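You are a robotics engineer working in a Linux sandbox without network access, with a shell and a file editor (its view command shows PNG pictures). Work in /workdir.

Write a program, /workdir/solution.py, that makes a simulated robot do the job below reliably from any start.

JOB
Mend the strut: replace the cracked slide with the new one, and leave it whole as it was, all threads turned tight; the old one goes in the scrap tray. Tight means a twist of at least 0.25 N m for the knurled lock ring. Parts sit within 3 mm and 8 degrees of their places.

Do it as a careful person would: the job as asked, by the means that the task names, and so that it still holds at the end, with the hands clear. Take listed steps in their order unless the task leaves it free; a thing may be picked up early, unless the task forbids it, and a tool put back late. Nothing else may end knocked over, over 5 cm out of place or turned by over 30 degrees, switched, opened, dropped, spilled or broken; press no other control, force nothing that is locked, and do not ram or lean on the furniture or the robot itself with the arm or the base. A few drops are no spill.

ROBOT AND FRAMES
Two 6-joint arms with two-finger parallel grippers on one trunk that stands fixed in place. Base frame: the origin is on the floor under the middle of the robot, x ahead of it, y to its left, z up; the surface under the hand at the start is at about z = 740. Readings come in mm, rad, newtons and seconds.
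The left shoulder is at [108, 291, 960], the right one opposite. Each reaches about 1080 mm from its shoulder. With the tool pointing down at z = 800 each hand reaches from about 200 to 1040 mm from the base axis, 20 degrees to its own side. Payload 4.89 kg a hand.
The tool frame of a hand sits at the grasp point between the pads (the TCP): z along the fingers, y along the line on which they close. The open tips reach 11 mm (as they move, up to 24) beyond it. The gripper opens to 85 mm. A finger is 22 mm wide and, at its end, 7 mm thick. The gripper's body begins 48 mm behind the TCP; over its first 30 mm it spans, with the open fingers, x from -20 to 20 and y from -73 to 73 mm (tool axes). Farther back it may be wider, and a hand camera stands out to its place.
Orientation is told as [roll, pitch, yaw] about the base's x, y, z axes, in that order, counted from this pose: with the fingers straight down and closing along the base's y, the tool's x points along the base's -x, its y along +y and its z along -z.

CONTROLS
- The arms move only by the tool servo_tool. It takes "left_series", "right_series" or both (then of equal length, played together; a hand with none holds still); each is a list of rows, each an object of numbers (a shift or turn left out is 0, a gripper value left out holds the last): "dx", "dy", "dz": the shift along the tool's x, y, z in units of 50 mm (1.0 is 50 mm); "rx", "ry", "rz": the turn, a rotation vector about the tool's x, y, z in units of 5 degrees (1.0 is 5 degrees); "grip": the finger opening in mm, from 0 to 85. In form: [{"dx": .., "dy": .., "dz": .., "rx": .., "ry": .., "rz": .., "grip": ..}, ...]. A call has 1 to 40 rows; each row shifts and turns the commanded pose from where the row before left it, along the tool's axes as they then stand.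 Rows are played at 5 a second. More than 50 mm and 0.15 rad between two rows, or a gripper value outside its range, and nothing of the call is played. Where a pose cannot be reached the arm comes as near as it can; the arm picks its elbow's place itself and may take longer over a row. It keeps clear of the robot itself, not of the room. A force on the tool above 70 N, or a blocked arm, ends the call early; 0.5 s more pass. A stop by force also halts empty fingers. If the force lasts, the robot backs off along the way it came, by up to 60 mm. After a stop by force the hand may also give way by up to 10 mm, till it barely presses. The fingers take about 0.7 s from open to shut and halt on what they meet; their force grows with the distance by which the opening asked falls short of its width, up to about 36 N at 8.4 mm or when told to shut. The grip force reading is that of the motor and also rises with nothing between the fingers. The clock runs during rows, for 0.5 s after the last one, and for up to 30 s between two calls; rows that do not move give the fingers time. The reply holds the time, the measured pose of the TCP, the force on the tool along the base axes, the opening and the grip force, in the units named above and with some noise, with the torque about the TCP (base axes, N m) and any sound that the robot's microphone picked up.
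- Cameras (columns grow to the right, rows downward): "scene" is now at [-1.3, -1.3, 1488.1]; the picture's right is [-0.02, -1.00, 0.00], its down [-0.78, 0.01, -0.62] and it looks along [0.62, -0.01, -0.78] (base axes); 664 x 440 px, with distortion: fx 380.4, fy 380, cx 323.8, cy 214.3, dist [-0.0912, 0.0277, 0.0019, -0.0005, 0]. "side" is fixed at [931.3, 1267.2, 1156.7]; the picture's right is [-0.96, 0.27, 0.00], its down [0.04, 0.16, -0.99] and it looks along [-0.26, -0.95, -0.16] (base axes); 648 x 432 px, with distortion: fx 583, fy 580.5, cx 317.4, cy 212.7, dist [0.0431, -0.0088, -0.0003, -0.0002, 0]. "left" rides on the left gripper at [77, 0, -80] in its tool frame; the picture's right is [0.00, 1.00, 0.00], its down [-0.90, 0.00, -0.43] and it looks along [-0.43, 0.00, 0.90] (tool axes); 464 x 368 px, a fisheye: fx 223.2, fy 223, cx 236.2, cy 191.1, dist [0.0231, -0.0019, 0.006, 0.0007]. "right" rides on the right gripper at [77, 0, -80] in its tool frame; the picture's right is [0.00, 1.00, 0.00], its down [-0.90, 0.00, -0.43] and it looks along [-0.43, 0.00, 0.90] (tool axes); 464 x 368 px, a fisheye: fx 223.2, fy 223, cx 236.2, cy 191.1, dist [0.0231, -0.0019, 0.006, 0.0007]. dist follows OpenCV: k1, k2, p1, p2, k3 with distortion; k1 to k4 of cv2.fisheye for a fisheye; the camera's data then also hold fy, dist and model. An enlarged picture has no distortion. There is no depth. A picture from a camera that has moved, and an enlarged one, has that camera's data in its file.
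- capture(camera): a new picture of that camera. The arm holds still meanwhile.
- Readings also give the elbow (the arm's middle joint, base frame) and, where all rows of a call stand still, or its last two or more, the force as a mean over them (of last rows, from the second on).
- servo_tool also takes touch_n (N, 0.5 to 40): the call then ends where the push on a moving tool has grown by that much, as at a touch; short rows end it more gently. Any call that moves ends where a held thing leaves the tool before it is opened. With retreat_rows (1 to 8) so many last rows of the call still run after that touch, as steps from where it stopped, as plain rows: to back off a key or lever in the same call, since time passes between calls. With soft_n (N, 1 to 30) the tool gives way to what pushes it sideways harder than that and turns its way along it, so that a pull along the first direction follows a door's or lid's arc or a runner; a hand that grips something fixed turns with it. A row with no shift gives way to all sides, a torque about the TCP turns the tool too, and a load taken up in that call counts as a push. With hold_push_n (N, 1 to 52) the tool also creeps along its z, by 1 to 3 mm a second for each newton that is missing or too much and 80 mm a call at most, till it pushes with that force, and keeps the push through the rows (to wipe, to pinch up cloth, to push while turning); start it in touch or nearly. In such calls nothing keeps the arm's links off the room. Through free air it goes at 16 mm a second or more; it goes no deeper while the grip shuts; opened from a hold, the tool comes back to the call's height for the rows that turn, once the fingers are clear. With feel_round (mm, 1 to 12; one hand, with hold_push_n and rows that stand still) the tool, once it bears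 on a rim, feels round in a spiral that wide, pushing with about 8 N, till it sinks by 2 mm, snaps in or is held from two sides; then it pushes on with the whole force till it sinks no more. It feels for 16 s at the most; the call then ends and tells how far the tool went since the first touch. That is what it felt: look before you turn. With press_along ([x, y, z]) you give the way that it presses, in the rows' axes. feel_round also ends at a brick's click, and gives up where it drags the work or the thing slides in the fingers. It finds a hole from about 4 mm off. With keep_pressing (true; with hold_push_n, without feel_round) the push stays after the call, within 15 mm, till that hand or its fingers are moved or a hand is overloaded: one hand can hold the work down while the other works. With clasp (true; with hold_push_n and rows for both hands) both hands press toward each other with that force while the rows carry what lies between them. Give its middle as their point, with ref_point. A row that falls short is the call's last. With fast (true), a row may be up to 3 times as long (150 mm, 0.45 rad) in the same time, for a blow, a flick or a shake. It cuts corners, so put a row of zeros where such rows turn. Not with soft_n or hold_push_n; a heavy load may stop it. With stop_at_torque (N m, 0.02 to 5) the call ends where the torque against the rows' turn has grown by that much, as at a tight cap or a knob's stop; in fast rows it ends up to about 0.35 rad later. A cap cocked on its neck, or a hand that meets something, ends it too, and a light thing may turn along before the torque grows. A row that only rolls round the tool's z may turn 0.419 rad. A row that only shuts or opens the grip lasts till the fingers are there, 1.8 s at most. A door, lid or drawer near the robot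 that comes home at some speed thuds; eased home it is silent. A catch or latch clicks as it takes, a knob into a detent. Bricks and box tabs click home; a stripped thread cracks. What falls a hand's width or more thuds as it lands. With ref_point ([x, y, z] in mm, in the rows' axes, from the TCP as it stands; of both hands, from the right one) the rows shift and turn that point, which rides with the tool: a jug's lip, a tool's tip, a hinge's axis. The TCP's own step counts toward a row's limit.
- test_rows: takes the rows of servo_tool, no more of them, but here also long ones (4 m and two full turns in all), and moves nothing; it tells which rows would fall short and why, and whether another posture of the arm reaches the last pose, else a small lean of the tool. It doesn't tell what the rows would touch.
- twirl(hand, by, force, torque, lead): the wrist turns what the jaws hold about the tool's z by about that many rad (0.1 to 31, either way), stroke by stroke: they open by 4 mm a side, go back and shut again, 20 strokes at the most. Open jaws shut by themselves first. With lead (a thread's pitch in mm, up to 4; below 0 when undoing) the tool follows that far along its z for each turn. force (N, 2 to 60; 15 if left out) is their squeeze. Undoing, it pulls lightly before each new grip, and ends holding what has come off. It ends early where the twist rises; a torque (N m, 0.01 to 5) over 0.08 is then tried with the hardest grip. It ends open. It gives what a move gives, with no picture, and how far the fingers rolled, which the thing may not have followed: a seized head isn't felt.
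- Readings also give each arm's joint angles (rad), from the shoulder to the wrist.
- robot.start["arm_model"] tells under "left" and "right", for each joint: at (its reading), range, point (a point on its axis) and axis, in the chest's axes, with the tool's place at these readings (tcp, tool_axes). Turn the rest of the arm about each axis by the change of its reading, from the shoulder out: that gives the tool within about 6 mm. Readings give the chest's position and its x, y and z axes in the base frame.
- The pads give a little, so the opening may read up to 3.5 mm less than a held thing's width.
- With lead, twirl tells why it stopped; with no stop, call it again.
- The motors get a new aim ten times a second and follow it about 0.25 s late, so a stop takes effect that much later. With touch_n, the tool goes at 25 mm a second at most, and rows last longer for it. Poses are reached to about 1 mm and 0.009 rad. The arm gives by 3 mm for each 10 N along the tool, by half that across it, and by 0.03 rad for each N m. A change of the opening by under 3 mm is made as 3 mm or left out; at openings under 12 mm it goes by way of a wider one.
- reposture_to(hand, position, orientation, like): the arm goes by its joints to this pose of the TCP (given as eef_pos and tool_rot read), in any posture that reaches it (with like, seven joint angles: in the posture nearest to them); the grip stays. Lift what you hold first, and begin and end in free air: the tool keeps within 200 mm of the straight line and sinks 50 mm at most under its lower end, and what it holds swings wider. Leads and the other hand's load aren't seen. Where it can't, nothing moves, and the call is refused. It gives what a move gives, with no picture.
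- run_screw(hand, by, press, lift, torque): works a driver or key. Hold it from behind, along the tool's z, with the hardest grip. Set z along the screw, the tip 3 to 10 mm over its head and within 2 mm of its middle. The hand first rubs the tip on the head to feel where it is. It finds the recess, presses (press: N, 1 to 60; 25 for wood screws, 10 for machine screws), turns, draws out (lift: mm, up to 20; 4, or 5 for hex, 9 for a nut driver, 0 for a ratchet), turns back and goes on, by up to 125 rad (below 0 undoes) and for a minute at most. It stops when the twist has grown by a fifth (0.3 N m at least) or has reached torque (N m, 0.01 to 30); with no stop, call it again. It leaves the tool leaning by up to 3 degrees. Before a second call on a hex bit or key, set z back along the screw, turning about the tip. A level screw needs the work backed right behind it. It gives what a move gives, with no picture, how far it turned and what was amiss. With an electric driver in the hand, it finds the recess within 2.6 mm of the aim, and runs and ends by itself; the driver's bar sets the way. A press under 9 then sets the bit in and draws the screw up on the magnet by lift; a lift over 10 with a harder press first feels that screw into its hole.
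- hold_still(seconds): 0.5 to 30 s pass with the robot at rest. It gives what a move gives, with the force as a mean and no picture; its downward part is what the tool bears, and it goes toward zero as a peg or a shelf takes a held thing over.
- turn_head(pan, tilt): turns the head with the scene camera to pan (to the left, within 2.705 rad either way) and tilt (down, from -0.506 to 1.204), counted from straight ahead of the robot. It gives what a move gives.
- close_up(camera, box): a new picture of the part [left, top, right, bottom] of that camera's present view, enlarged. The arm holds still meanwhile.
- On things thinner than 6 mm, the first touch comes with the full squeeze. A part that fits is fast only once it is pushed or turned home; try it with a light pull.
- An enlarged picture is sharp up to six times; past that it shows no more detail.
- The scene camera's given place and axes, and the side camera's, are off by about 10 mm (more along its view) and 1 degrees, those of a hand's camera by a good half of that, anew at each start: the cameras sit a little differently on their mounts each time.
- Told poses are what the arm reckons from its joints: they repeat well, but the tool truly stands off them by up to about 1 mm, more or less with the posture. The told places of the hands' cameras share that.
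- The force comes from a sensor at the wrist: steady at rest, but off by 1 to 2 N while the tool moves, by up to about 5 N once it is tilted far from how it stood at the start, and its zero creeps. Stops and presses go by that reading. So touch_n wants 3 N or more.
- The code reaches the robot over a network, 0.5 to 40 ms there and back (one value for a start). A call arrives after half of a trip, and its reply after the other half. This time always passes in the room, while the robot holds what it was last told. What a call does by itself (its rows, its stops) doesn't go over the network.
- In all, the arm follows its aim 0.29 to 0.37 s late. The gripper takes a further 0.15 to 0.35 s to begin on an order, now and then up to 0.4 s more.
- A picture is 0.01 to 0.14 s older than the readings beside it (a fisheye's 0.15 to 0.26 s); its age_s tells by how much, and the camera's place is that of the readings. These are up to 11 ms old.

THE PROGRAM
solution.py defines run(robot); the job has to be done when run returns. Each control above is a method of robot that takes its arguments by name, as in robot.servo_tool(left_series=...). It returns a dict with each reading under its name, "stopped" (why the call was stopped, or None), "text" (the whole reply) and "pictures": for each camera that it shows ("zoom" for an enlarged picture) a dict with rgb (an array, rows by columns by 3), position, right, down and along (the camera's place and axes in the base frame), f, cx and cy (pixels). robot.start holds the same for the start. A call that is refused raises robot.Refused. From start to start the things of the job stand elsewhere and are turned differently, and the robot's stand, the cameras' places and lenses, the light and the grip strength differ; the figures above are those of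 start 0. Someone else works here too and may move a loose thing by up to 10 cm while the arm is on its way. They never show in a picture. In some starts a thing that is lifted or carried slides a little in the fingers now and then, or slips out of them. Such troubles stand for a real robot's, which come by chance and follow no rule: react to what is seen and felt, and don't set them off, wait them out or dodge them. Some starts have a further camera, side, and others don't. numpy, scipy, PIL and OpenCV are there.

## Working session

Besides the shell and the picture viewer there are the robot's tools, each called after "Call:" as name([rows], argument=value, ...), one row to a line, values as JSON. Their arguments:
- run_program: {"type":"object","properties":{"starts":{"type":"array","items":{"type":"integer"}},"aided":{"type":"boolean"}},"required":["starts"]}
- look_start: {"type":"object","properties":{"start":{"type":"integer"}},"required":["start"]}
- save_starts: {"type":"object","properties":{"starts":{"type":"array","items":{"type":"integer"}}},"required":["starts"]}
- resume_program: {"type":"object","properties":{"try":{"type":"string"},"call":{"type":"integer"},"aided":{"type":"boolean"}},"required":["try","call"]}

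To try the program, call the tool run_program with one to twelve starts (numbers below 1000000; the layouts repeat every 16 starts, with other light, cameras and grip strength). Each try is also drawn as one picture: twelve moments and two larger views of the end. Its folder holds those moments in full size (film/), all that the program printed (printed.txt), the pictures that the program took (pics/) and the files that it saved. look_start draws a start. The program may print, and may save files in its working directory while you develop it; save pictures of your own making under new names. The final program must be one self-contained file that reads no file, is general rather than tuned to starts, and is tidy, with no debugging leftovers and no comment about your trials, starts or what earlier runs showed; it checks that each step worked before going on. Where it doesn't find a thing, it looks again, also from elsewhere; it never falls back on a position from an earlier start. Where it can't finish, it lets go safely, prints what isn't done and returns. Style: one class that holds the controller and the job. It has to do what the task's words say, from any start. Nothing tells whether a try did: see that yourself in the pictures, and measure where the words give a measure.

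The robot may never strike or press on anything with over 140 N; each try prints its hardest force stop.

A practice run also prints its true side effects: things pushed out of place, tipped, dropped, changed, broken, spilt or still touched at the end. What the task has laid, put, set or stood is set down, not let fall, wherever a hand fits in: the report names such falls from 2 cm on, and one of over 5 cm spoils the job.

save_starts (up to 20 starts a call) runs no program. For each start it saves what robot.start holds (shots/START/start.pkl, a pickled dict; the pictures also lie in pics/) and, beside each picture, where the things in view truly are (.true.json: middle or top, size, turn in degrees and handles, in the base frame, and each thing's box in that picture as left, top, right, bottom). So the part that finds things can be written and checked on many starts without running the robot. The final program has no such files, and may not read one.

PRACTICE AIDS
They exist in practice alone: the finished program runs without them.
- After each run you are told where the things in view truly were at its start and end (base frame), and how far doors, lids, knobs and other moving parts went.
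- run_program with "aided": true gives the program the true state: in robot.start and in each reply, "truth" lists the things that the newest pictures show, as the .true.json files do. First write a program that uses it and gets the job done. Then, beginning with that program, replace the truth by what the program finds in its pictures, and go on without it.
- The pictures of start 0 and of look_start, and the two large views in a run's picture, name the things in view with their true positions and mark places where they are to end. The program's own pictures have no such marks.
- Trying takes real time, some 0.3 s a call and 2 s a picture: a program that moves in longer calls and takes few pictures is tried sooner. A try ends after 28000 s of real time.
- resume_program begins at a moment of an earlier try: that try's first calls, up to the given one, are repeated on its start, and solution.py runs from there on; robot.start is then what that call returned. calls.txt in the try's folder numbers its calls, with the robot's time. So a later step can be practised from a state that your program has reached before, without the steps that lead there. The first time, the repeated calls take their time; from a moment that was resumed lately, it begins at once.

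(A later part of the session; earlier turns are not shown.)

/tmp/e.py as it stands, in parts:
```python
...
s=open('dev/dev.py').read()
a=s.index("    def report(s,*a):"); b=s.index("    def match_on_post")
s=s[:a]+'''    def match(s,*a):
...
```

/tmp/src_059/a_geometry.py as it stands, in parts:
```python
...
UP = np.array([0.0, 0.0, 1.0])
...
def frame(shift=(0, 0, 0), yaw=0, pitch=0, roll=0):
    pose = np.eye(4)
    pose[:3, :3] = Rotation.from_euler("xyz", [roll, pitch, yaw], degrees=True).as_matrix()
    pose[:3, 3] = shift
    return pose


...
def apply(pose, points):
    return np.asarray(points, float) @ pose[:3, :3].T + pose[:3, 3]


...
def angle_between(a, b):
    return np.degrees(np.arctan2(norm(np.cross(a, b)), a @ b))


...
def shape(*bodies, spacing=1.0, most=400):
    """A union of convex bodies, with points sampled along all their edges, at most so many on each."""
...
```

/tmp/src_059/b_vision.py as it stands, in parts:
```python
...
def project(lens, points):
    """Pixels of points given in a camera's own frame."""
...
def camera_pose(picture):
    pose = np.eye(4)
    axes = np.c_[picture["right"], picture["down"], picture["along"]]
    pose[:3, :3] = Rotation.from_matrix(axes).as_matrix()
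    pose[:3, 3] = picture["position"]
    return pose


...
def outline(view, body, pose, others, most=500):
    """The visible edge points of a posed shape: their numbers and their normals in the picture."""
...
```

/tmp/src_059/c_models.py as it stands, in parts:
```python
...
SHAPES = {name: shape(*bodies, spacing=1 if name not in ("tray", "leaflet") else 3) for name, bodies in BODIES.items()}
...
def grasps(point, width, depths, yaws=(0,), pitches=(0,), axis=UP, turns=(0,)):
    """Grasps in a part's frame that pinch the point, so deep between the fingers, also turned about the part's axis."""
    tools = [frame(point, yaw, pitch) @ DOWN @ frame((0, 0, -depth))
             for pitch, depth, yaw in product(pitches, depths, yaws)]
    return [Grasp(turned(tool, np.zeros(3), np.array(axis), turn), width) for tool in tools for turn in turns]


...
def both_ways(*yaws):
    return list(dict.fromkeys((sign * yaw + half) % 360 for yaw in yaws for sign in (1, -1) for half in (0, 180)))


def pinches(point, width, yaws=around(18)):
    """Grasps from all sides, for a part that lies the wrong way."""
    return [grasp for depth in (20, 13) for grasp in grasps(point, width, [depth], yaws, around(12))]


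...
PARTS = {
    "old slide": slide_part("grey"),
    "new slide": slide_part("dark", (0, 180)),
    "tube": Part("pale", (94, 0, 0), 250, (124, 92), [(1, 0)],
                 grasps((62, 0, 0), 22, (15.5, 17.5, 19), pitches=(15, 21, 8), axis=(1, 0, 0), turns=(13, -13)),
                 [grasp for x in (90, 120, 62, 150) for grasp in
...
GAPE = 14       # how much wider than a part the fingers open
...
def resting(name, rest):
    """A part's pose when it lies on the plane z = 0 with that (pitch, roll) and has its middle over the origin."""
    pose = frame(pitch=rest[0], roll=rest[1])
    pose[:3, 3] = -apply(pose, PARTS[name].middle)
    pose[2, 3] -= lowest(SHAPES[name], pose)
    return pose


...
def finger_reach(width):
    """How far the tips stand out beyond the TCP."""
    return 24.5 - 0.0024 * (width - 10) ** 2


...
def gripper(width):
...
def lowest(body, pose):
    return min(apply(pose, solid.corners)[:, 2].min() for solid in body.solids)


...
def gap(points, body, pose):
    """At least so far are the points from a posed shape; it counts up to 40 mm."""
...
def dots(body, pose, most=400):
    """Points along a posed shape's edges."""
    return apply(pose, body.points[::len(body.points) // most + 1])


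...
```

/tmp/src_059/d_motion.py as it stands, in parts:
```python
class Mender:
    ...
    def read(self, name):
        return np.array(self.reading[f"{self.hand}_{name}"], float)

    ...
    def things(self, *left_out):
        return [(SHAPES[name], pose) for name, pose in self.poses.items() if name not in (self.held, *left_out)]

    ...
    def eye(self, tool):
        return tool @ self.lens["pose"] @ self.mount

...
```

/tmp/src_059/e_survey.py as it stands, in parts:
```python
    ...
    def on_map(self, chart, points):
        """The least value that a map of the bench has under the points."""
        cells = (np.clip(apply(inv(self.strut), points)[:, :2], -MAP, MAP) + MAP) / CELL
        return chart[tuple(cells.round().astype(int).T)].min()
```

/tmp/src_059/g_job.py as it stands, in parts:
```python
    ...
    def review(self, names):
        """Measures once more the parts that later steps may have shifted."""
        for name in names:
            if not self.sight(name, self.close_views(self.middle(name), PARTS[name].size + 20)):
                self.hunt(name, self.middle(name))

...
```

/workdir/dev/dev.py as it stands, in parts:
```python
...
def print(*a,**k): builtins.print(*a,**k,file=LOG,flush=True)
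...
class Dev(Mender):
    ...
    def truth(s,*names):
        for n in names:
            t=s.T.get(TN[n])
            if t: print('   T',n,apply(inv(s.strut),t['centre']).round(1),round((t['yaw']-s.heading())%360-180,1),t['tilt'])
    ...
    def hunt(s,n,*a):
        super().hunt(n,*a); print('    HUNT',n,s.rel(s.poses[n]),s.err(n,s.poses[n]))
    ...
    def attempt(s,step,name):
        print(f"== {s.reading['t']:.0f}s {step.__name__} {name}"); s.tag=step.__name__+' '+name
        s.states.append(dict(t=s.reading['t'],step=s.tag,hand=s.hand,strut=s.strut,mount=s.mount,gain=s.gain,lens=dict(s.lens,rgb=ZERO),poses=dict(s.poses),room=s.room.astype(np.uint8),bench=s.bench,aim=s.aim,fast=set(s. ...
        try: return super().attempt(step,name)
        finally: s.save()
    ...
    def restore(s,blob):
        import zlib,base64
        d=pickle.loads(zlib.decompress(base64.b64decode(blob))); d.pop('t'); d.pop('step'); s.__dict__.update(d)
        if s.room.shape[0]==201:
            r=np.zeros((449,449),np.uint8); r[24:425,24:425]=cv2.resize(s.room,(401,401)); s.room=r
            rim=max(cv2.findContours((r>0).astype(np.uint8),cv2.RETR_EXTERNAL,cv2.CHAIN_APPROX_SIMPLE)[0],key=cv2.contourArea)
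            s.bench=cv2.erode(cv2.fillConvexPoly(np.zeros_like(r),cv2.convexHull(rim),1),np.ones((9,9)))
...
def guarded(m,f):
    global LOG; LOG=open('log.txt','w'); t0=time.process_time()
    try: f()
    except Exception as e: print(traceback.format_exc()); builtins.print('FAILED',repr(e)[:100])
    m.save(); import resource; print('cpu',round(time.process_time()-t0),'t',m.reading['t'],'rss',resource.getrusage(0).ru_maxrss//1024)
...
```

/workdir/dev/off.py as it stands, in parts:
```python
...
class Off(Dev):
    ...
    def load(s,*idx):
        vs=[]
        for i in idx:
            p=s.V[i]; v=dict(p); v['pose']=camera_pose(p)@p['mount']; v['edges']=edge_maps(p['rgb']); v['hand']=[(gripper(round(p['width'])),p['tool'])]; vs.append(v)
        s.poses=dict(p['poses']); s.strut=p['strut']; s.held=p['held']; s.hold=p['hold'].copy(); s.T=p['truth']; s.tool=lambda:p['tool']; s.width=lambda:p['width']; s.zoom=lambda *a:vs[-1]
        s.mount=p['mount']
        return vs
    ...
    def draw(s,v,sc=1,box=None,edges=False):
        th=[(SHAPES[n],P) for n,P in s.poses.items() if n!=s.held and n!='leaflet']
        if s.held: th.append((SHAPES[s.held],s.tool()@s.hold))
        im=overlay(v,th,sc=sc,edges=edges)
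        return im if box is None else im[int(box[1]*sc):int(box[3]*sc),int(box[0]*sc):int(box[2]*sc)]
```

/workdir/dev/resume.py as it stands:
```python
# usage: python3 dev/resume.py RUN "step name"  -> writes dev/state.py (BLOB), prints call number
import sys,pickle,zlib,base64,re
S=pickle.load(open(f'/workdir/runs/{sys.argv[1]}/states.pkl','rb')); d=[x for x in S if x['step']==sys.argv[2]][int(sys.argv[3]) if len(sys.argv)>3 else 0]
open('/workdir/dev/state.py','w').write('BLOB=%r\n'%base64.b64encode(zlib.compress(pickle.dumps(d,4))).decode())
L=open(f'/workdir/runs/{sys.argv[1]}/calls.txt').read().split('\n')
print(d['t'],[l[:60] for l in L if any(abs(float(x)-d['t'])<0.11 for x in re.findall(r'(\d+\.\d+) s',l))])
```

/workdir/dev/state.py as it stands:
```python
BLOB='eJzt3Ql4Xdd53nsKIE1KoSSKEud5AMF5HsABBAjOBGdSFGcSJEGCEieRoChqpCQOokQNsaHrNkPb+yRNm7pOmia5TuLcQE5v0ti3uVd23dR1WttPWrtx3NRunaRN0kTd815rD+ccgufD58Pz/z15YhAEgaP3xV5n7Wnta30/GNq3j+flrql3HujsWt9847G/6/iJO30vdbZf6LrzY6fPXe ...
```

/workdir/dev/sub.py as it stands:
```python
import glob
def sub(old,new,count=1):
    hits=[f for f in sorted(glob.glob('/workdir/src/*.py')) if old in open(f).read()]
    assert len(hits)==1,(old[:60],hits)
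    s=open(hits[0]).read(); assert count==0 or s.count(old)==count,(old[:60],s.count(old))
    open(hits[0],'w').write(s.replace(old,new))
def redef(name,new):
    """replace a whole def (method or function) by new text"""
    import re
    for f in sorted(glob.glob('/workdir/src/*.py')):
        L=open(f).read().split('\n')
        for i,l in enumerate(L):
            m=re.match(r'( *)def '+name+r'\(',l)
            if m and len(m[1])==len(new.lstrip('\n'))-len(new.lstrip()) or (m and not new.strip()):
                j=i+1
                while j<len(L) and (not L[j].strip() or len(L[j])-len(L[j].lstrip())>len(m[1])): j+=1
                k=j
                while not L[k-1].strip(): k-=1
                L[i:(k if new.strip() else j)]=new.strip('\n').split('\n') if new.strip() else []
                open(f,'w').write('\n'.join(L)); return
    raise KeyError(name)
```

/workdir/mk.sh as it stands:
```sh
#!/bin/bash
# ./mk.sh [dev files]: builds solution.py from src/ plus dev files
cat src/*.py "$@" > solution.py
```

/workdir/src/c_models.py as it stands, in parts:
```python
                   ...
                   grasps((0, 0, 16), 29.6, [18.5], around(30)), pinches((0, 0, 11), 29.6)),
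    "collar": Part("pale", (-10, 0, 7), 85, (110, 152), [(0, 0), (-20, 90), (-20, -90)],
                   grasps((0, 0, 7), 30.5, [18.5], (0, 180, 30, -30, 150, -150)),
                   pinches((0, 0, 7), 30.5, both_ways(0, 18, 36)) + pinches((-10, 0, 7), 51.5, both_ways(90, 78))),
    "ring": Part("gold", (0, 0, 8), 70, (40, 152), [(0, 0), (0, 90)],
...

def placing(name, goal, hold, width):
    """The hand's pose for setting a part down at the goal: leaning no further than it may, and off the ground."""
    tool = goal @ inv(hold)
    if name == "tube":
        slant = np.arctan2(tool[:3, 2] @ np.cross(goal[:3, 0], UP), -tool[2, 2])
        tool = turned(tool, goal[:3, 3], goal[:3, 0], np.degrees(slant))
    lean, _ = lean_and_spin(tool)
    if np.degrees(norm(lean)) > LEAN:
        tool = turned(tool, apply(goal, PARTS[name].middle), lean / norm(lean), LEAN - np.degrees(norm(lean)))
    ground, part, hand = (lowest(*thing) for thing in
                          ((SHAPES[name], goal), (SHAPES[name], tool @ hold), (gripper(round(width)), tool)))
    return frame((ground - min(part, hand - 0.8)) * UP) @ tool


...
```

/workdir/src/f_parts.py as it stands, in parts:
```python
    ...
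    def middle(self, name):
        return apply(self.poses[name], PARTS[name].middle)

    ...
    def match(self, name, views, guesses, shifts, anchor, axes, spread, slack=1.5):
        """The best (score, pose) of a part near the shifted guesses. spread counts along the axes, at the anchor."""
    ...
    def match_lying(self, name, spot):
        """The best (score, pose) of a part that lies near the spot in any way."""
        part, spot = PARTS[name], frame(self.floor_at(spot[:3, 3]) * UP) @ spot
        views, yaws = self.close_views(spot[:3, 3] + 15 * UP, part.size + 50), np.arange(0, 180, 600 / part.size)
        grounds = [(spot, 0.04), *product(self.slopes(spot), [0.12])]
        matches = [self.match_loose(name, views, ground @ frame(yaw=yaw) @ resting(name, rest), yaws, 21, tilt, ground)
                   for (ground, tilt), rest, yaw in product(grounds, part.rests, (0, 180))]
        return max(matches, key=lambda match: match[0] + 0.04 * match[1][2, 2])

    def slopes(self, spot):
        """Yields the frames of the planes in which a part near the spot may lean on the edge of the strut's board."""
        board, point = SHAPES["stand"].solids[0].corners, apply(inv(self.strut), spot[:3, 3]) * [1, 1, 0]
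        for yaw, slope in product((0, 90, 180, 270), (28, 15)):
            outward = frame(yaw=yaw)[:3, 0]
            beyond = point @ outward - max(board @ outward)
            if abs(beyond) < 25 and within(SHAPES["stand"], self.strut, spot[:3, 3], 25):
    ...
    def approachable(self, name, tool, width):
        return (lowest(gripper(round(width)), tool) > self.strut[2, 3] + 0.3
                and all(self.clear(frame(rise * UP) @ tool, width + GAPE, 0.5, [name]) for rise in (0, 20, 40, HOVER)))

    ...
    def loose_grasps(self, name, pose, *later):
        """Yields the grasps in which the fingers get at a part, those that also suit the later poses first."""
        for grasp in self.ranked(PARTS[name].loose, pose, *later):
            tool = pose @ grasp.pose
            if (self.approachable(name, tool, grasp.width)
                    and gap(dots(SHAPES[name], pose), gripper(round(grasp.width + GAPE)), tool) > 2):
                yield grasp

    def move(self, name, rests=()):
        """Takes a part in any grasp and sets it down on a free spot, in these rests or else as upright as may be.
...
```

```bash
cd /workdir; cat > dev/t43.py <<'EOF'
exec(open('dev/off.py').read())
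def ext(name,g,extra):
    p=apply(inv(g.pose),SHAPES[name].points); tip=finger_reach(g.width)+extra
    p=p[(abs(p[:,0])<11+extra)&(p[:,2]<tip)&(p[:,2]>tip-37.5)&(abs(p[:,1])<g.width/2+14)]
    return (p[:,1].min(),p[:,1].max()) if len(p) else (0,0)
for name,part in PARTS.items():
    if name=='old slide': continue
    for kind in ('fitting','loose'):
        G=getattr(part,kind); short=np.array([np.abs(ext(name,g,-2))-g.width/2 for g in G]).min(1); long=np.array([np.abs(ext(name,g,1))-g.width/2 for g in G]).max(1)
        for w in sorted({g.width for g in G}):
            k=np.array([g.width==w for g in G]); print(name,kind,w,k.sum(),'miss',(short[k]<-2).sum(),'foul',(long[k]>2).sum(),'worst',short[k].min().round(1),long[k].max().round(1))
EOF
python3 dev/t43.py
```

```text
new slide fitting 19.2 3 miss 0 foul 0 worst 0.0 0.1
new slide loose 33.6 600 miss 0 foul 96 worst -0.1 11.0
new slide loose 61 600 miss 72 foul 0 worst -18.6 1.3
tube fitting 22 18 miss 0 foul 0 worst -0.0 0.8
tube loose 22 1008 miss 0 foul 0 worst -0.0 0.5
pin fitting 15.2 6 miss 0 foul 0 worst -0.1 -0.1
pin loose 15.2 120 miss 0 foul 0 worst -0.1 -0.1
spacer fitting 29.6 12 miss 0 foul 0 worst 0.3 0.3
spacer loose 29.6 1200 miss 0 foul 0 worst 0.3 0.3
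collar fitting 30.5 6 miss 0 foul 0 worst 0.2 0.2
collar loose 30.5 600 miss 0 foul 80 worst 0.2 8.3
collar loose 51.5 360 miss 24 foul 0 worst -16.3 0.3
ring fitting 38 12 miss 0 foul 0 worst -0.7 -0.6
ring loose 38 1200 miss 0 foul 0 worst -0.7 -0.7
cap fitting 30.5 12 miss 0 foul 0 worst 0.1 0.1
cap loose 30.5 1200 miss 0 foul 0 worst 0.1 0.1
```

```bash
cd /workdir; cat > dev/t44.py <<'EOF'
exec(open('dev/off.py').read())
ims=[]
for run,P in (('062_start115',frame((-350.9,-347.8,13.3),4.4,-20.1,76.2)),('062_start115',frame((-197.3,6.5,18.1),0.3,-19.7,90.1)),('059_start96',frame((-186.8,-170.7,16.1),-88.6,-19.4,90)),('062_start115',frame((74.6,64.6,16.5),87.3,-20.4,89.4))):
    o=Off(run); n=0
    for i,v in enumerate(o.V):
        if v.get('model') or v['held'] or 'install collar' not in v['tag']: continue
        px=project(v,apply(inv(camera_pose(v)@v['mount']),(v['strut']@P)[:3,3]))/np.array(v['rgb'].shape[1::-1])
        if all(abs(px-0.5)<0.2):
            vs=o.load(i); o.poses['collar']=v['strut']@P; im=o.draw(vs[0]); ims.append(cv2.resize(np.ascontiguousarray(im),(400,400))); n+=1
            print(run,i,len(outline(vs[0],SHAPES['collar'],o.poses['collar'],o.things('collar'),120)[0]))
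            if n==2: break
cv2.imwrite('view/a.png',np.vstack([np.hstack(ims[:4]),np.hstack(ims[4:8])])[...,::-1])
EOF
python3 dev/t44.py
```

```text
062_start115 141 123
062_start115 208 122
062_start115 153 22
062_start115 170 29
059_start96 104 10
059_start96 106 10
062_start115 98 112
062_start115 99 61
```

View /workdir/view/a.png

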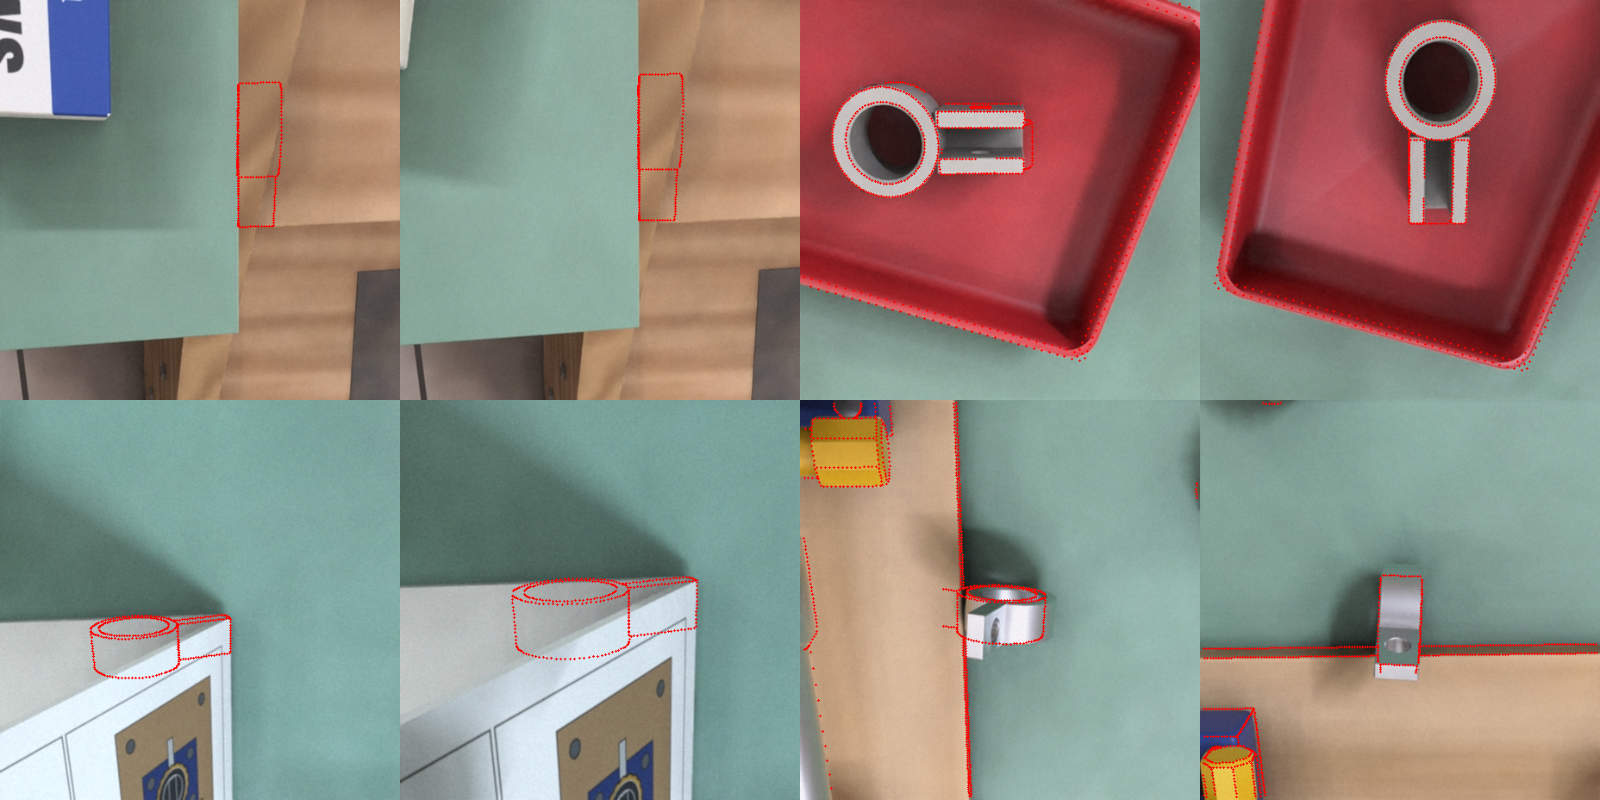

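```bash
cd /workdir; sed -n 1,40p dev/t40.py; cat > dev/t45.py <<'EOF'
exec(open('dev/off.py').read())
st=pickle.load(open('runs/062_start112/states.pkl','rb')); d=[x for x in st if x['step']=='install collar'][1]
class P(Mender):
    def __init__(s,d):
        s.__dict__.update(d); s.poses=dict(s.poses); s.held=None; s.blocked=[]; s.doubted=set(); s.reading={'chest position':[0,0,960]}
def ext(name,g,extra):
    p=apply(inv(g.pose),SHAPES[name].points); tip=finger_reach(g.width)+extra
    p=p[(abs(p[:,0])<11+extra)&(p[:,2]<tip)&(p[:,2]>tip-37.5)&(abs(p[:,1])<g.width/2+14)]
    return (np.abs([p[:,1].min(),p[:,1].max()])-g.width/2).round(1) if len(p) else (0,0)
o=P(d); name='collar'
PARTS[name].loose[:]=pinches((0, 0, 7), 30.5, both_ways(0, 18, 36,45,54)) + pinches((-10, 0, 7), 51.5, both_ways(90, 78))
for label,pose in (('112',o.poses[name]),('free',o.strut@frame((110,150,0),0)@resting(name,(-20,90))),('free90',o.strut@frame((110,150,0),90)@resting(name,(-20,90))),('up60',o.strut@frame((110,150,0),0)@resting(name,(60,90)))):
    o.poses[name]=pose; print(label,(inv(o.strut)@pose)[:3,3].round(1))
    for g in islice(o.loose_grasps(name,pose,resting(name,(0,0))),14):
        t=pose@g.pose; y=g.pose[:3,1]
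        print('  w',g.width,'off lug',round(min(angle_between(y,np.eye(3)[0]),180-angle_between(y,np.eye(3)[0]))),'lean',round(angle_between(t[:3,2],-UP)),'end',round(angle_between(g.pose[:3,2],-UP)),'slant',round(abs(angle_between(t[:3,1],UP)-90)),'low',round(lowest(gripper(round(g.width)),t)-740,1),'depth',round(apply(inv(g.pose),(0,0,7))[2]),ext(name,g,-2),ext(name,g,-4),ext(name,g,1))
EOF
python3 dev/t45.py
```

```text
# planning-only mend() from a part dropped near the post till it is in hand for fitting
import sys
exec(open('/workdir/dev/t35.py').read().split("def job(run)")[0])
RUNS=['049_start61','057_start94','057_start91','057_start86','057_start88','054_start68']
class Done(Exception): pass
class S3(S2):
    def take(s,name,g):
        if s.L.count('take')>=14: raise KeyError
        return super().take(name,g)
    def tow(s,name,w): r=Mender.tow(s,name,w); s.L.append(f'tow{w}'+'-+'[r]); return r
    def install(s,name):
        if name!=s.target and s.target in s.poses and not s.under_tube(s.target) and s.L.count('take'): raise Done
        s.fetch(name,*s.fitting_poses(name)); s.bring(frame(UP*60)@s.seat(name) if name in LENGTHWISE else frame(UP*(POST_TOP+20-SEATS[name][2]))@s.seat(name)); raise Done
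    def in_tray(s,n): return True
    def unscrew(s): pass
    def attempt(s,action,name):
        s.L.append(action.__name__+' '+name)
        try: action(name)
        except RuntimeError as e:
            s.L.append(str(e)[:30]); s.errors+=1
            if s.held or s.errors>2 or "can't take" in str(e): raise
def job(a):
    run,name=a; out=[]; C=Counter(); rng=np.random.default_rng([int(ARG[1]),len(name),RUNS.index(run)])
    for k in range(int(ARG[0])):
        m=S3(run,'install '+name); m.L=[]; m.errors=0; m.target=name; part=PARTS[name]; t0=time.process_time()
        while True:
            p=m.at(rng.uniform(-90,110),rng.uniform(-75,85),0); rest=part.rests[rng.integers(len(part.rests))]
            P=frame(p+m.floor_at(p)*UP,rng.uniform(0,360))@resting(name,rest)
            if min(gap(dots(SHAPES[name],frame(2*UP)@P),*t) for t in m.things(name))>1 and min(gap(dots(*t),SHAPES[name],frame(2*UP)@P) for t in m.things(name))>1: break
        m.poses[name]=P; q=apply(inv(m.strut),m.middle(name))
        try: m.mend(); r='??'
        except Done: r='ok'
        except KeyError: r='LOOP'
        except RuntimeError as e: r='NONE' if "can't take" in str(e) else 'FAIL'
        C[r]+=1; dt=time.process_time()-t0; C['tow']+=any('+' in x and 'tow' in x for x in m.L); C['under']+='remove tube' in m.L
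        if r!='ok' or m.errors or dt>90: out.append(f"  {r} {q.round()} yaw{yaw_of(inv(m.strut)@P):.0f} rest{rest} {dt:.0f}s "+' | '.join(m.L[:12]))
    return '\n'.join([f'{run} {name} {dict(C)}']+out)
if __name__=='__main__':
    for r in Pool(2).imap_unordered(job,list(product(RUNS[:int(ARG[2])],ARG[3:]))): print(r,flush=True)
112 [-75.6  -3.1  15.8]
  w 30.5 off lug 36 lean 33 end 60 slant 16 low 1.6 depth 20 [0.2 0.2] [0.2 0.2] [1.9 0.2]
  w 30.5 off lug 36 lean 33 end 60 slant 16 low 1.6 depth 20 [0.2 0.2] [0.2 0.2] [0.2 1.9]
  w 51.5 off lug 12 lean 31 end 60 slant 8 low 2.0 depth 18 [-0.5 -3.2] [ -0.5 -14.3] [-0.5  0.3]
free [119.4 157.   15.5]
  w 51.5 off lug 12 lean 31 end 60 slant 8 low 1.9 depth 18 [-3.2 -0.5] [-14.3  -0.5] [ 0.3 -0.5]
  w 30.5 off lug 36 lean 34 end 60 slant 16 low 1.3 depth 20 [0.2 0.2] [0.2 0.2] [1.9 0.2]
free90 [103.  159.4  15.5]
  w 51.5 off lug 12 lean 31 end 60 slant 8 low 2.0 depth 18 [-3.2 -0.5] [-14.3  -0.5] [ 0.3 -0.5]
  w 51.5 off lug 12 lean 31 end 60 slant 8 low 2.0 depth 18 [-0.5 -3.2] [ -0.5 -14.3] [-0.5  0.3]
  w 30.5 off lug 36 lean 34 end 60 slant 16 low 1.3 depth 20 [0.2 0.2] [0.2 0.2] [1.9 0.2]
  w 30.5 off lug 36 lean 34 end 60 slant 16 low 1.3 depth 20 [0.2 0.2] [0.2 0.2] [0.2 1.9]
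up60 [115.  157.   15.5]
  w 30.5 off lug 72 lean 43 end 48 slant 12 low 1.3 depth 20 [0.2 0.2] [0.2 0.2] [0.2 0.2]
  w 30.5 off lug 72 lean 32 end 60 slant 12 low 2.7 depth 20 [0.2 0.2] [0.2 0.2] [0.2 0.2]
```

```bash
cd /workdir; cat > /tmp/e1.py <<'EOF'
exec(open('dev/sub.py').read())
sub('''[(0, 0), (-20, 90), (-20, -90)],
                   grasps((0, 0, 7), 30.5, [18.5], (0, 180, 30, -30, 150, -150)),
                   pinches((0, 0, 7), 30.5, both_ways(0, 18, 36)) + pinches((-10, 0, 7), 51.5, both_ways(90, 78))),''',
'''[(0, 0), *product((-20, 60, 90), (90, -90))],
                   grasps((0, 0, 7), 30.5, [18.5], (0, 180, 30, -30, 150, -150)),
                   pinches((0, 0, 7), 30.5, both_ways(0, 18, 36, 54)) + pinches((-10, 0, 7), 51.5, (90, -90))),''')
sub('''def placing(name, goal, hold, width):''','''def bites(name, grasp):
    """Whether both pads bear on the part with more than their edges."""
    x, y, z = apply(inv(grasp.pose), SHAPES[name].points).T
    y = y[(abs(x) < 9) & (z < finger_reach(grasp.width) - 3)]
    return len(y) > 0 and all(abs(reach - grasp.width / 2) < 2.5 for reach in (y.max(), -y.min()))


def placing(name, goal, hold, width):''')
sub('''            if (self.approachable(name, tool, grasp.width)
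                    and gap(dots(SHAPES[name], pose), gripper(round(grasp.width + GAPE)), tool) > 2):''','''            if (self.approachable(name, tool, grasp.width) and bites(name, grasp)
                    and gap(dots(SHAPES[name], pose), gripper(round(grasp.width + GAPE)), tool) > 2):''')
sub('''                   for (ground, tilt), rest, yaw in product(grounds, part.rests, (0, 180))]
        return max(matches, key=lambda match: match[0] + 0.04 * match[1][2, 2])
''','''                   for (ground, tilt), rest, yaw in product(grounds, part.rests, (0, 180))]
        matches = [(score if self.possible(name, pose) else score / 3, pose) for score, pose in matches]
        return max(matches, key=lambda match: match[0] + 0.04 * match[1][2, 2])

    def possible(self, name, pose):
        """Whether a part can lie so: on the bench, and not inside another thing."""
        points = dots(SHAPES[name], pose)
        return self.on_map(self.bench, [points.mean(0)]) and all(gap(points, *it) > -4 for it in self.things(name))
''')
EOF
python3 /tmp/e1.py; awk 'length>120' src/*.py; cat > dev/t43.py <<'EOF'
exec(open('dev/off.py').read())
for name,part in PARTS.items():
    for w in sorted({g.width for g in part.loose}):
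        G=[g for g in part.loose if g.width==w]; U=[g for g in G if angle_between(g.pose[:3,2],-UP)<70]; print(name,w,len(G),sum(bites(name,g) for g in G),len(U),sum(bites(name,g) for g in U))
EOF
python3 dev/t43.py
```

```text
old slide 33.6 600 520 220 196
old slide 61 600 524 220 208
new slide 33.6 600 520 220 196
new slide 61 600 524 220 208
tube 22 1008 1008 624 624
pin 15.2 120 120 44 44
spacer 29.6 1200 1200 440 440
collar 30.5 840 664 308 252
collar 51.5 120 120 44 44
ring 38 1200 1200 440 440
cap 30.5 1200 1200 440 440
```

```bash
cd /workdir; cat > dev/x10.py <<'EOF'
class Cyc(Dev):
    def take(s,n,g):
        t=s.poses[n]@g.pose; print('    take w',g.width,'lean',round(angle_between(t[:3,2],-UP)),'slant',round(abs(angle_between(t[:3,1],UP)-90)),'end',round(angle_between(g.pose[:3,2],-UP)))
        return super().take(n,g)
    def up(s,name):
        for k in range(4):
            if s.poses[name][2,2]>0.9: return
            s.attempt(s.rearrange,name); s.review([name]); s.truth(name)
    def lay(s,name): print('   laid',s.move(name,[s.rest]))
    def cycles(s):
        for rest in [(-20,90),(-20,-90),(60,90),(-20,90),(90,90),(-20,-90)]:
            s.up('collar'); s.rest=rest; s.attempt(s.lay,'collar'); s.hunt('collar',s.middle('collar')); s.truth('collar')
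        s.up('collar')
def run(robot):
    m=Cyc(robot); m.restore(BLOB); guarded(m,m.cycles)
EOF
python3 dev/resume.py 062_start112 "install collar" 1 && ./mk.sh dev/dev.py dev/state.py dev/x10.py
```

```text
693.7 ['357 693.7 s servo_tool', '358 693.8 s close_up']
```

Call:
resume_program(try="062_start112", call=358, aided=true)

```text
start 112: the program ran to its end; ended at 1179 s after 204 calls; force stops 0; side effects: none; picture: runs/063_start112/film.png
truly, at the start (base frame, mm): new slide middle [885.0, 205.0, 755.0], turned 53.0 degrees; brace tube middle [777.0, 218.0, 808.0], turned -135.0 degrees; brace pin middle [703.0, 159.0, 808.0], turned -135.0 degrees; spacer sleeve middle [689.0, 131.0, 833.0], turned -135.0 degrees; strap collar middle [682.0, 124.0, 851.0], turned -135.0 degrees; knurled lock ring middle [689.0, 131.0, 866.0], turned -135.0 degrees; eye cap middle [689.0, 131.0, 907.0], turned -135.0 degrees; cracked slide middle [699.0, 140.0, 807.0], turned -135.0 degrees; scrap tray top [458.0, -53.0, 744.0], turned -129.0 degrees; scrap tray middle [458.0, -53.0, 755.0], turned -129.0 degrees
truly, at the end (base frame, mm): new slide middle [699.0, 140.0, 807.0], turned -135.0 degrees; brace tube middle [777.0, 219.0, 808.0], turned -135.0 degrees; brace pin middle [704.0, 160.0, 807.0], turned 47.0 degrees; spacer sleeve middle [690.0, 131.0, 834.0], turned -135.0 degrees; strap collar middle [659.0, 316.0, 747.0], turned -91.0 degrees; knurled lock ring middle [611.0, 268.0, 748.0], turned 25.0 degrees; eye cap middle [532.0, 201.0, 767.0], turned -135.0 degrees; cracked slide middle [458.0, -54.0, 759.0], turned -135.0 degrees; scrap tray top [458.0, -53.0, 744.0], turned -129.0 degrees; strut leaflet middle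 [857.0, -22.0, 873.0], turned -133.0 degrees; scrap tray middle [458.0, -53.0, 755.0], turned -129.0 degrees
```

```bash
cd /workdir; grep -v "loose collar" runs/063_start112/log.txt | cut -c1-170 | head -90
```

```text
== 694s rearrange collar
    rearrange collar
    take w 30.5 lean 33 slant 16 end 60
    sight collar [-77.   -2.9  15.4] [-116.9  -20.4   88.4] err [0.  0.5 0. ] -2 tilt 90
    inhand collar [0.35 0.45] [-14.5  -0.  -21.6   0.1 -20.4  -0.2]
724.5   ease f3 short 9.0: p [127.3 160.5  31. ] [-126.1  -37.9    0.4] F [ 1.9  1.1 -1. ] Mz -0.04 w 31.9 
    inhand collar [0.31 0.54] [  5.8  -0.  -25.3  -0.   -3.4   0.1]
734.2   ease f3 short 9.3: p [114.8 145.5  31.5] [-125.9  -36.5   -0. ] F [ 2.2  0.9 -0.6] Mz -0.06 w 31.9 
    NOT THERE collar
    HUNT collar [109.5 137.    0.5] [-0.6  0.4  0.3] err [0.8 0.5 0.8] 0 tilt 0
   T collar [ 98.5 136.6   6.8] -0.9 0
== 766s lay collar
    take w 51.5 lean 36 slant 0 end 36
    sight collar [109.7 137.8   0.3] [-0.3 -0.2  0.2] err [0.9 1.1 0.5] 1 tilt 0
   laid True
    HUNT collar [109.5 136.9   0.7] [-0.7  0.6  0.2] err [0.8 0.4 1.1] 0 tilt 0
   T collar [ 98.5 136.6   6.8] -0.9 0
== 802s lay collar
    take w 51.5 lean 36 slant 1 end 36
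    sight collar [109.5 135.9   0.7] [-0.6  0.6 -0.6] err [ 0.7 -0.6  1.1] 0 tilt 0
835.9   ease f3 short 4.4: p [106.  163.   31.8] [-105.5  -34.3   17.4] F [2.  0.1 0.1] Mz -0.17 w 52.3 
   laid True
    HUNT collar [117.8 147.2  16.7] [  0.7 -20.9 -90.7] err [1.1 0.4 1.2] -0 tilt 90
   T collar [107.  153.6  11.8] 1.1 90
== 859s rearrange collar
    rearrange collar
    take w 30.5 lean 45 slant 15 end 48
    sight collar [118.8 148.   16.7] [  1.8 -20.3 -91.6] err [2.  1.1 1.2] 1 tilt 90
885.8   play LOST : p [122.2 168.7  70.4] [105.2  41.6  21. ] F [ 2.3  0.6 -1. ] Mz -0.21 w 0.0 stopped in row 6 (left hand): the held thing left the tool; the comman
collar: the collar has left the fingers
885.8   RECOVER held collar: p [122.2 168.7  70.4] [105.2  41.6  21. ] F [ 2.3  0.6 -1. ] Mz -0.21 w 0.0 stopped in row 6 (left hand): the held thing left the tool; the c
    HUNT collar [112.2 142.   15.7] [  4.9 -20.1 -89.4] err [0.6 0.2 0.5] -1 tilt 90
    sight collar [112.4 142.1  15.7] [  5.1 -20.  -89.2] err [0.8 0.2 0.5] -1 tilt 90
   T collar [101.3 148.   11.8] 6.1 90
== 925s rearrange collar
    rearrange collar
    take w 30.5 lean 33 slant 16 end 60
    sight collar [113.  142.5  15.6] [  4.8 -19.8 -88.7] err [1.4 0.7 0.5] -1 tilt 90
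    inhand collar [0.3  0.47] [-14.5   0.  -20.6  -0.  -20.9   0.1]
962.3   ease f3 short 10.0: p [130.2 156.7  31.9] [170.8 -37.8  -0.1] F [ 0.8  0.5 -0.5] Mz 0.11 w 31.9 
    inhand collar [0.38 0.6 ] [-12.9   0.   -5.1  -0.2   1.1   0.3]
971.4   ease f3 short 9.5: p [137.8 156.6  31.5] [171.6 -38.1  -0.4] F [ 0.6 -0.2 -0.3] Mz 0.05 w 31.9 
    sight collar [127.5 158.4   0.5] [44.6 -0.1  0.4] err [0.5 0.3 0.8] 1 tilt 0
   T collar [119.7 150.8   6.8] 44.1 0
== 986s lay collar
   laid False
    HUNT collar [128.7 157.    0.1] [45.   0.4 -7.1] err [ 1.2 -0.4  0.4] 1 tilt 0
   T collar [119.7 150.8   6.8] 44.1 0
== 1006s lay collar
   laid False
    HUNT collar [128.8 156.8  -0.2] [44.9  0.8 -7.7] err [ 1.2 -0.5  0.2] 1 tilt 0
   T collar [119.7 150.8   6.8] 44.1 0
== 1033s lay collar
   laid False
    HUNT collar [128.6 157.    0.6] [45.   0.6 -7. ] err [ 1.  -0.4  0.9] 1 tilt 0
   T collar [119.7 150.8   6.8] 44.1 0
== 1060s lay collar
    take w 51.5 lean 29 slant 1 end 36
    sight collar [128.9 156.6   0.5] [44.4  0.6 -5.8] err [ 1.4 -0.8  0.8] 0 tilt 0
1095.5   ease f3 short 4.8: p [106.9 162.   32.4] [-105.2  -34.2   17.8] F [1.7 0.1 0.5] Mz -0.14 w 52.3 
   laid True
    HUNT collar [119.3 148.8  16.4] [  2.9 -20.5 -89. ] err [0.9 0.3 1.1] -0 tilt 90
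   T collar [108.4 155.   11.8] 3.1 90
== 1118s rearrange collar
    rearrange collar
    take w 30.5 lean 43 slant 15 end 48
    sight collar [120.1 149.8  16.4] [  3.8 -20.1 -90.6] err [1.6 1.1 1.1] 1 tilt 90
1164.0   ease f3 short 3.8: p [128.4 157.4  27.3] [171.2 -38.   -0.3] F [ 0.5  0.5 -1.2] Mz 0.12 w 31.9 
    sight collar [116.8 159.8   0.2] [44.5 -0.1  0.5] err [1.1 0.3 0.4] 0 tilt 0
   T collar [108.4 152.2   6.8] 44.1 0
cpu 87 t 1178.9 rss 244
```

```bash
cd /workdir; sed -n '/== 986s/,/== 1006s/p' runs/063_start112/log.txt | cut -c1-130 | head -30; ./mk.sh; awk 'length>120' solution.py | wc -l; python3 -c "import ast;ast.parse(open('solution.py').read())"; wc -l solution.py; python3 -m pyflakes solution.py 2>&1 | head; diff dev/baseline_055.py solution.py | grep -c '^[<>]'
```

```text
== 986s lay collar
   laid False
    loose collar 0.75 [128.7 157.    0.1] [45.   0.4 -7.1] err [ 1.2 -0.4  0.4] 1 tilt 0
    loose collar 0.56 [127.5 158.2   0.3] [160.6  -0.3   0.4] err [17.6  4.   0.5] 117 tilt 0
    loose collar 0.15 [116.2 166.1  15.1] [ 52.5 -19.5  90.4] err [-3.8  3.3  4.9] 8 tilt 0
    loose collar 0.23 [118.  130.   15.8] [-136.   -20.3   87.6] err [ 0.5 -9.   5.8] 180 tilt 0
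    loose collar 0.21 [132.6 148.6  15.5] [ 48.4 -18.7 -96.1] err [ 1.4 -4.7  4.7] 4 tilt 0
    loose collar 0.23 [108.4 140.2  16.4] [-136.   -20.3  -92.4] err [ 0.5 -9.   5.8] 180 tilt 0
    loose collar 0.21 [108.4 140.2  16.3] [45.8 60.1 94. ] err [-10.1 -19.4  18.2] 2 tilt 0
    loose collar 0.24 [120.5 137.5  14.7] [-121.2   61.    99.7] err [-1.9 -4.5 16.4] -165 tilt 0
    loose collar 0.20 [117.9 129.9  15.8] [ 45.8  60.1 -86. ] err [-10.1 -19.4  18.2] 2 tilt 0
    loose collar 0.24 [109.8 146.4  13.5] [-121.2   61.   -80.3] err [-1.9 -4.5 16.4] -165 tilt 0
    loose collar 0.18 [116.  166.6  16.6] [40.6 86.7 83.3] err [ 1.  10.7 20.2] -4 tilt 0
    loose collar 0.17 [126.3 157.1  16.7] [ 40.6  86.7 -96.7] err [ 1.  10.7 20.2] -4 tilt 0
    loose collar 0.17 [126.3 157.1  16.7] [ 40.6  86.7 -96.7] err [ 1.  10.7 20.2] -4 tilt 0
    loose collar 0.18 [116.  166.6  16.6] [40.6 86.7 83.3] err [ 1.  10.7 20.2] -4 tilt 0
    HUNT collar [128.7 157.    0.1] [45.   0.4 -7.1] err [ 1.2 -0.4  0.4] 1 tilt 0
   T collar [119.7 150.8   6.8] 44.1 0
== 1006s lay collar
0
1924 solution.py
python3.13: No module named pyflakes
194
```

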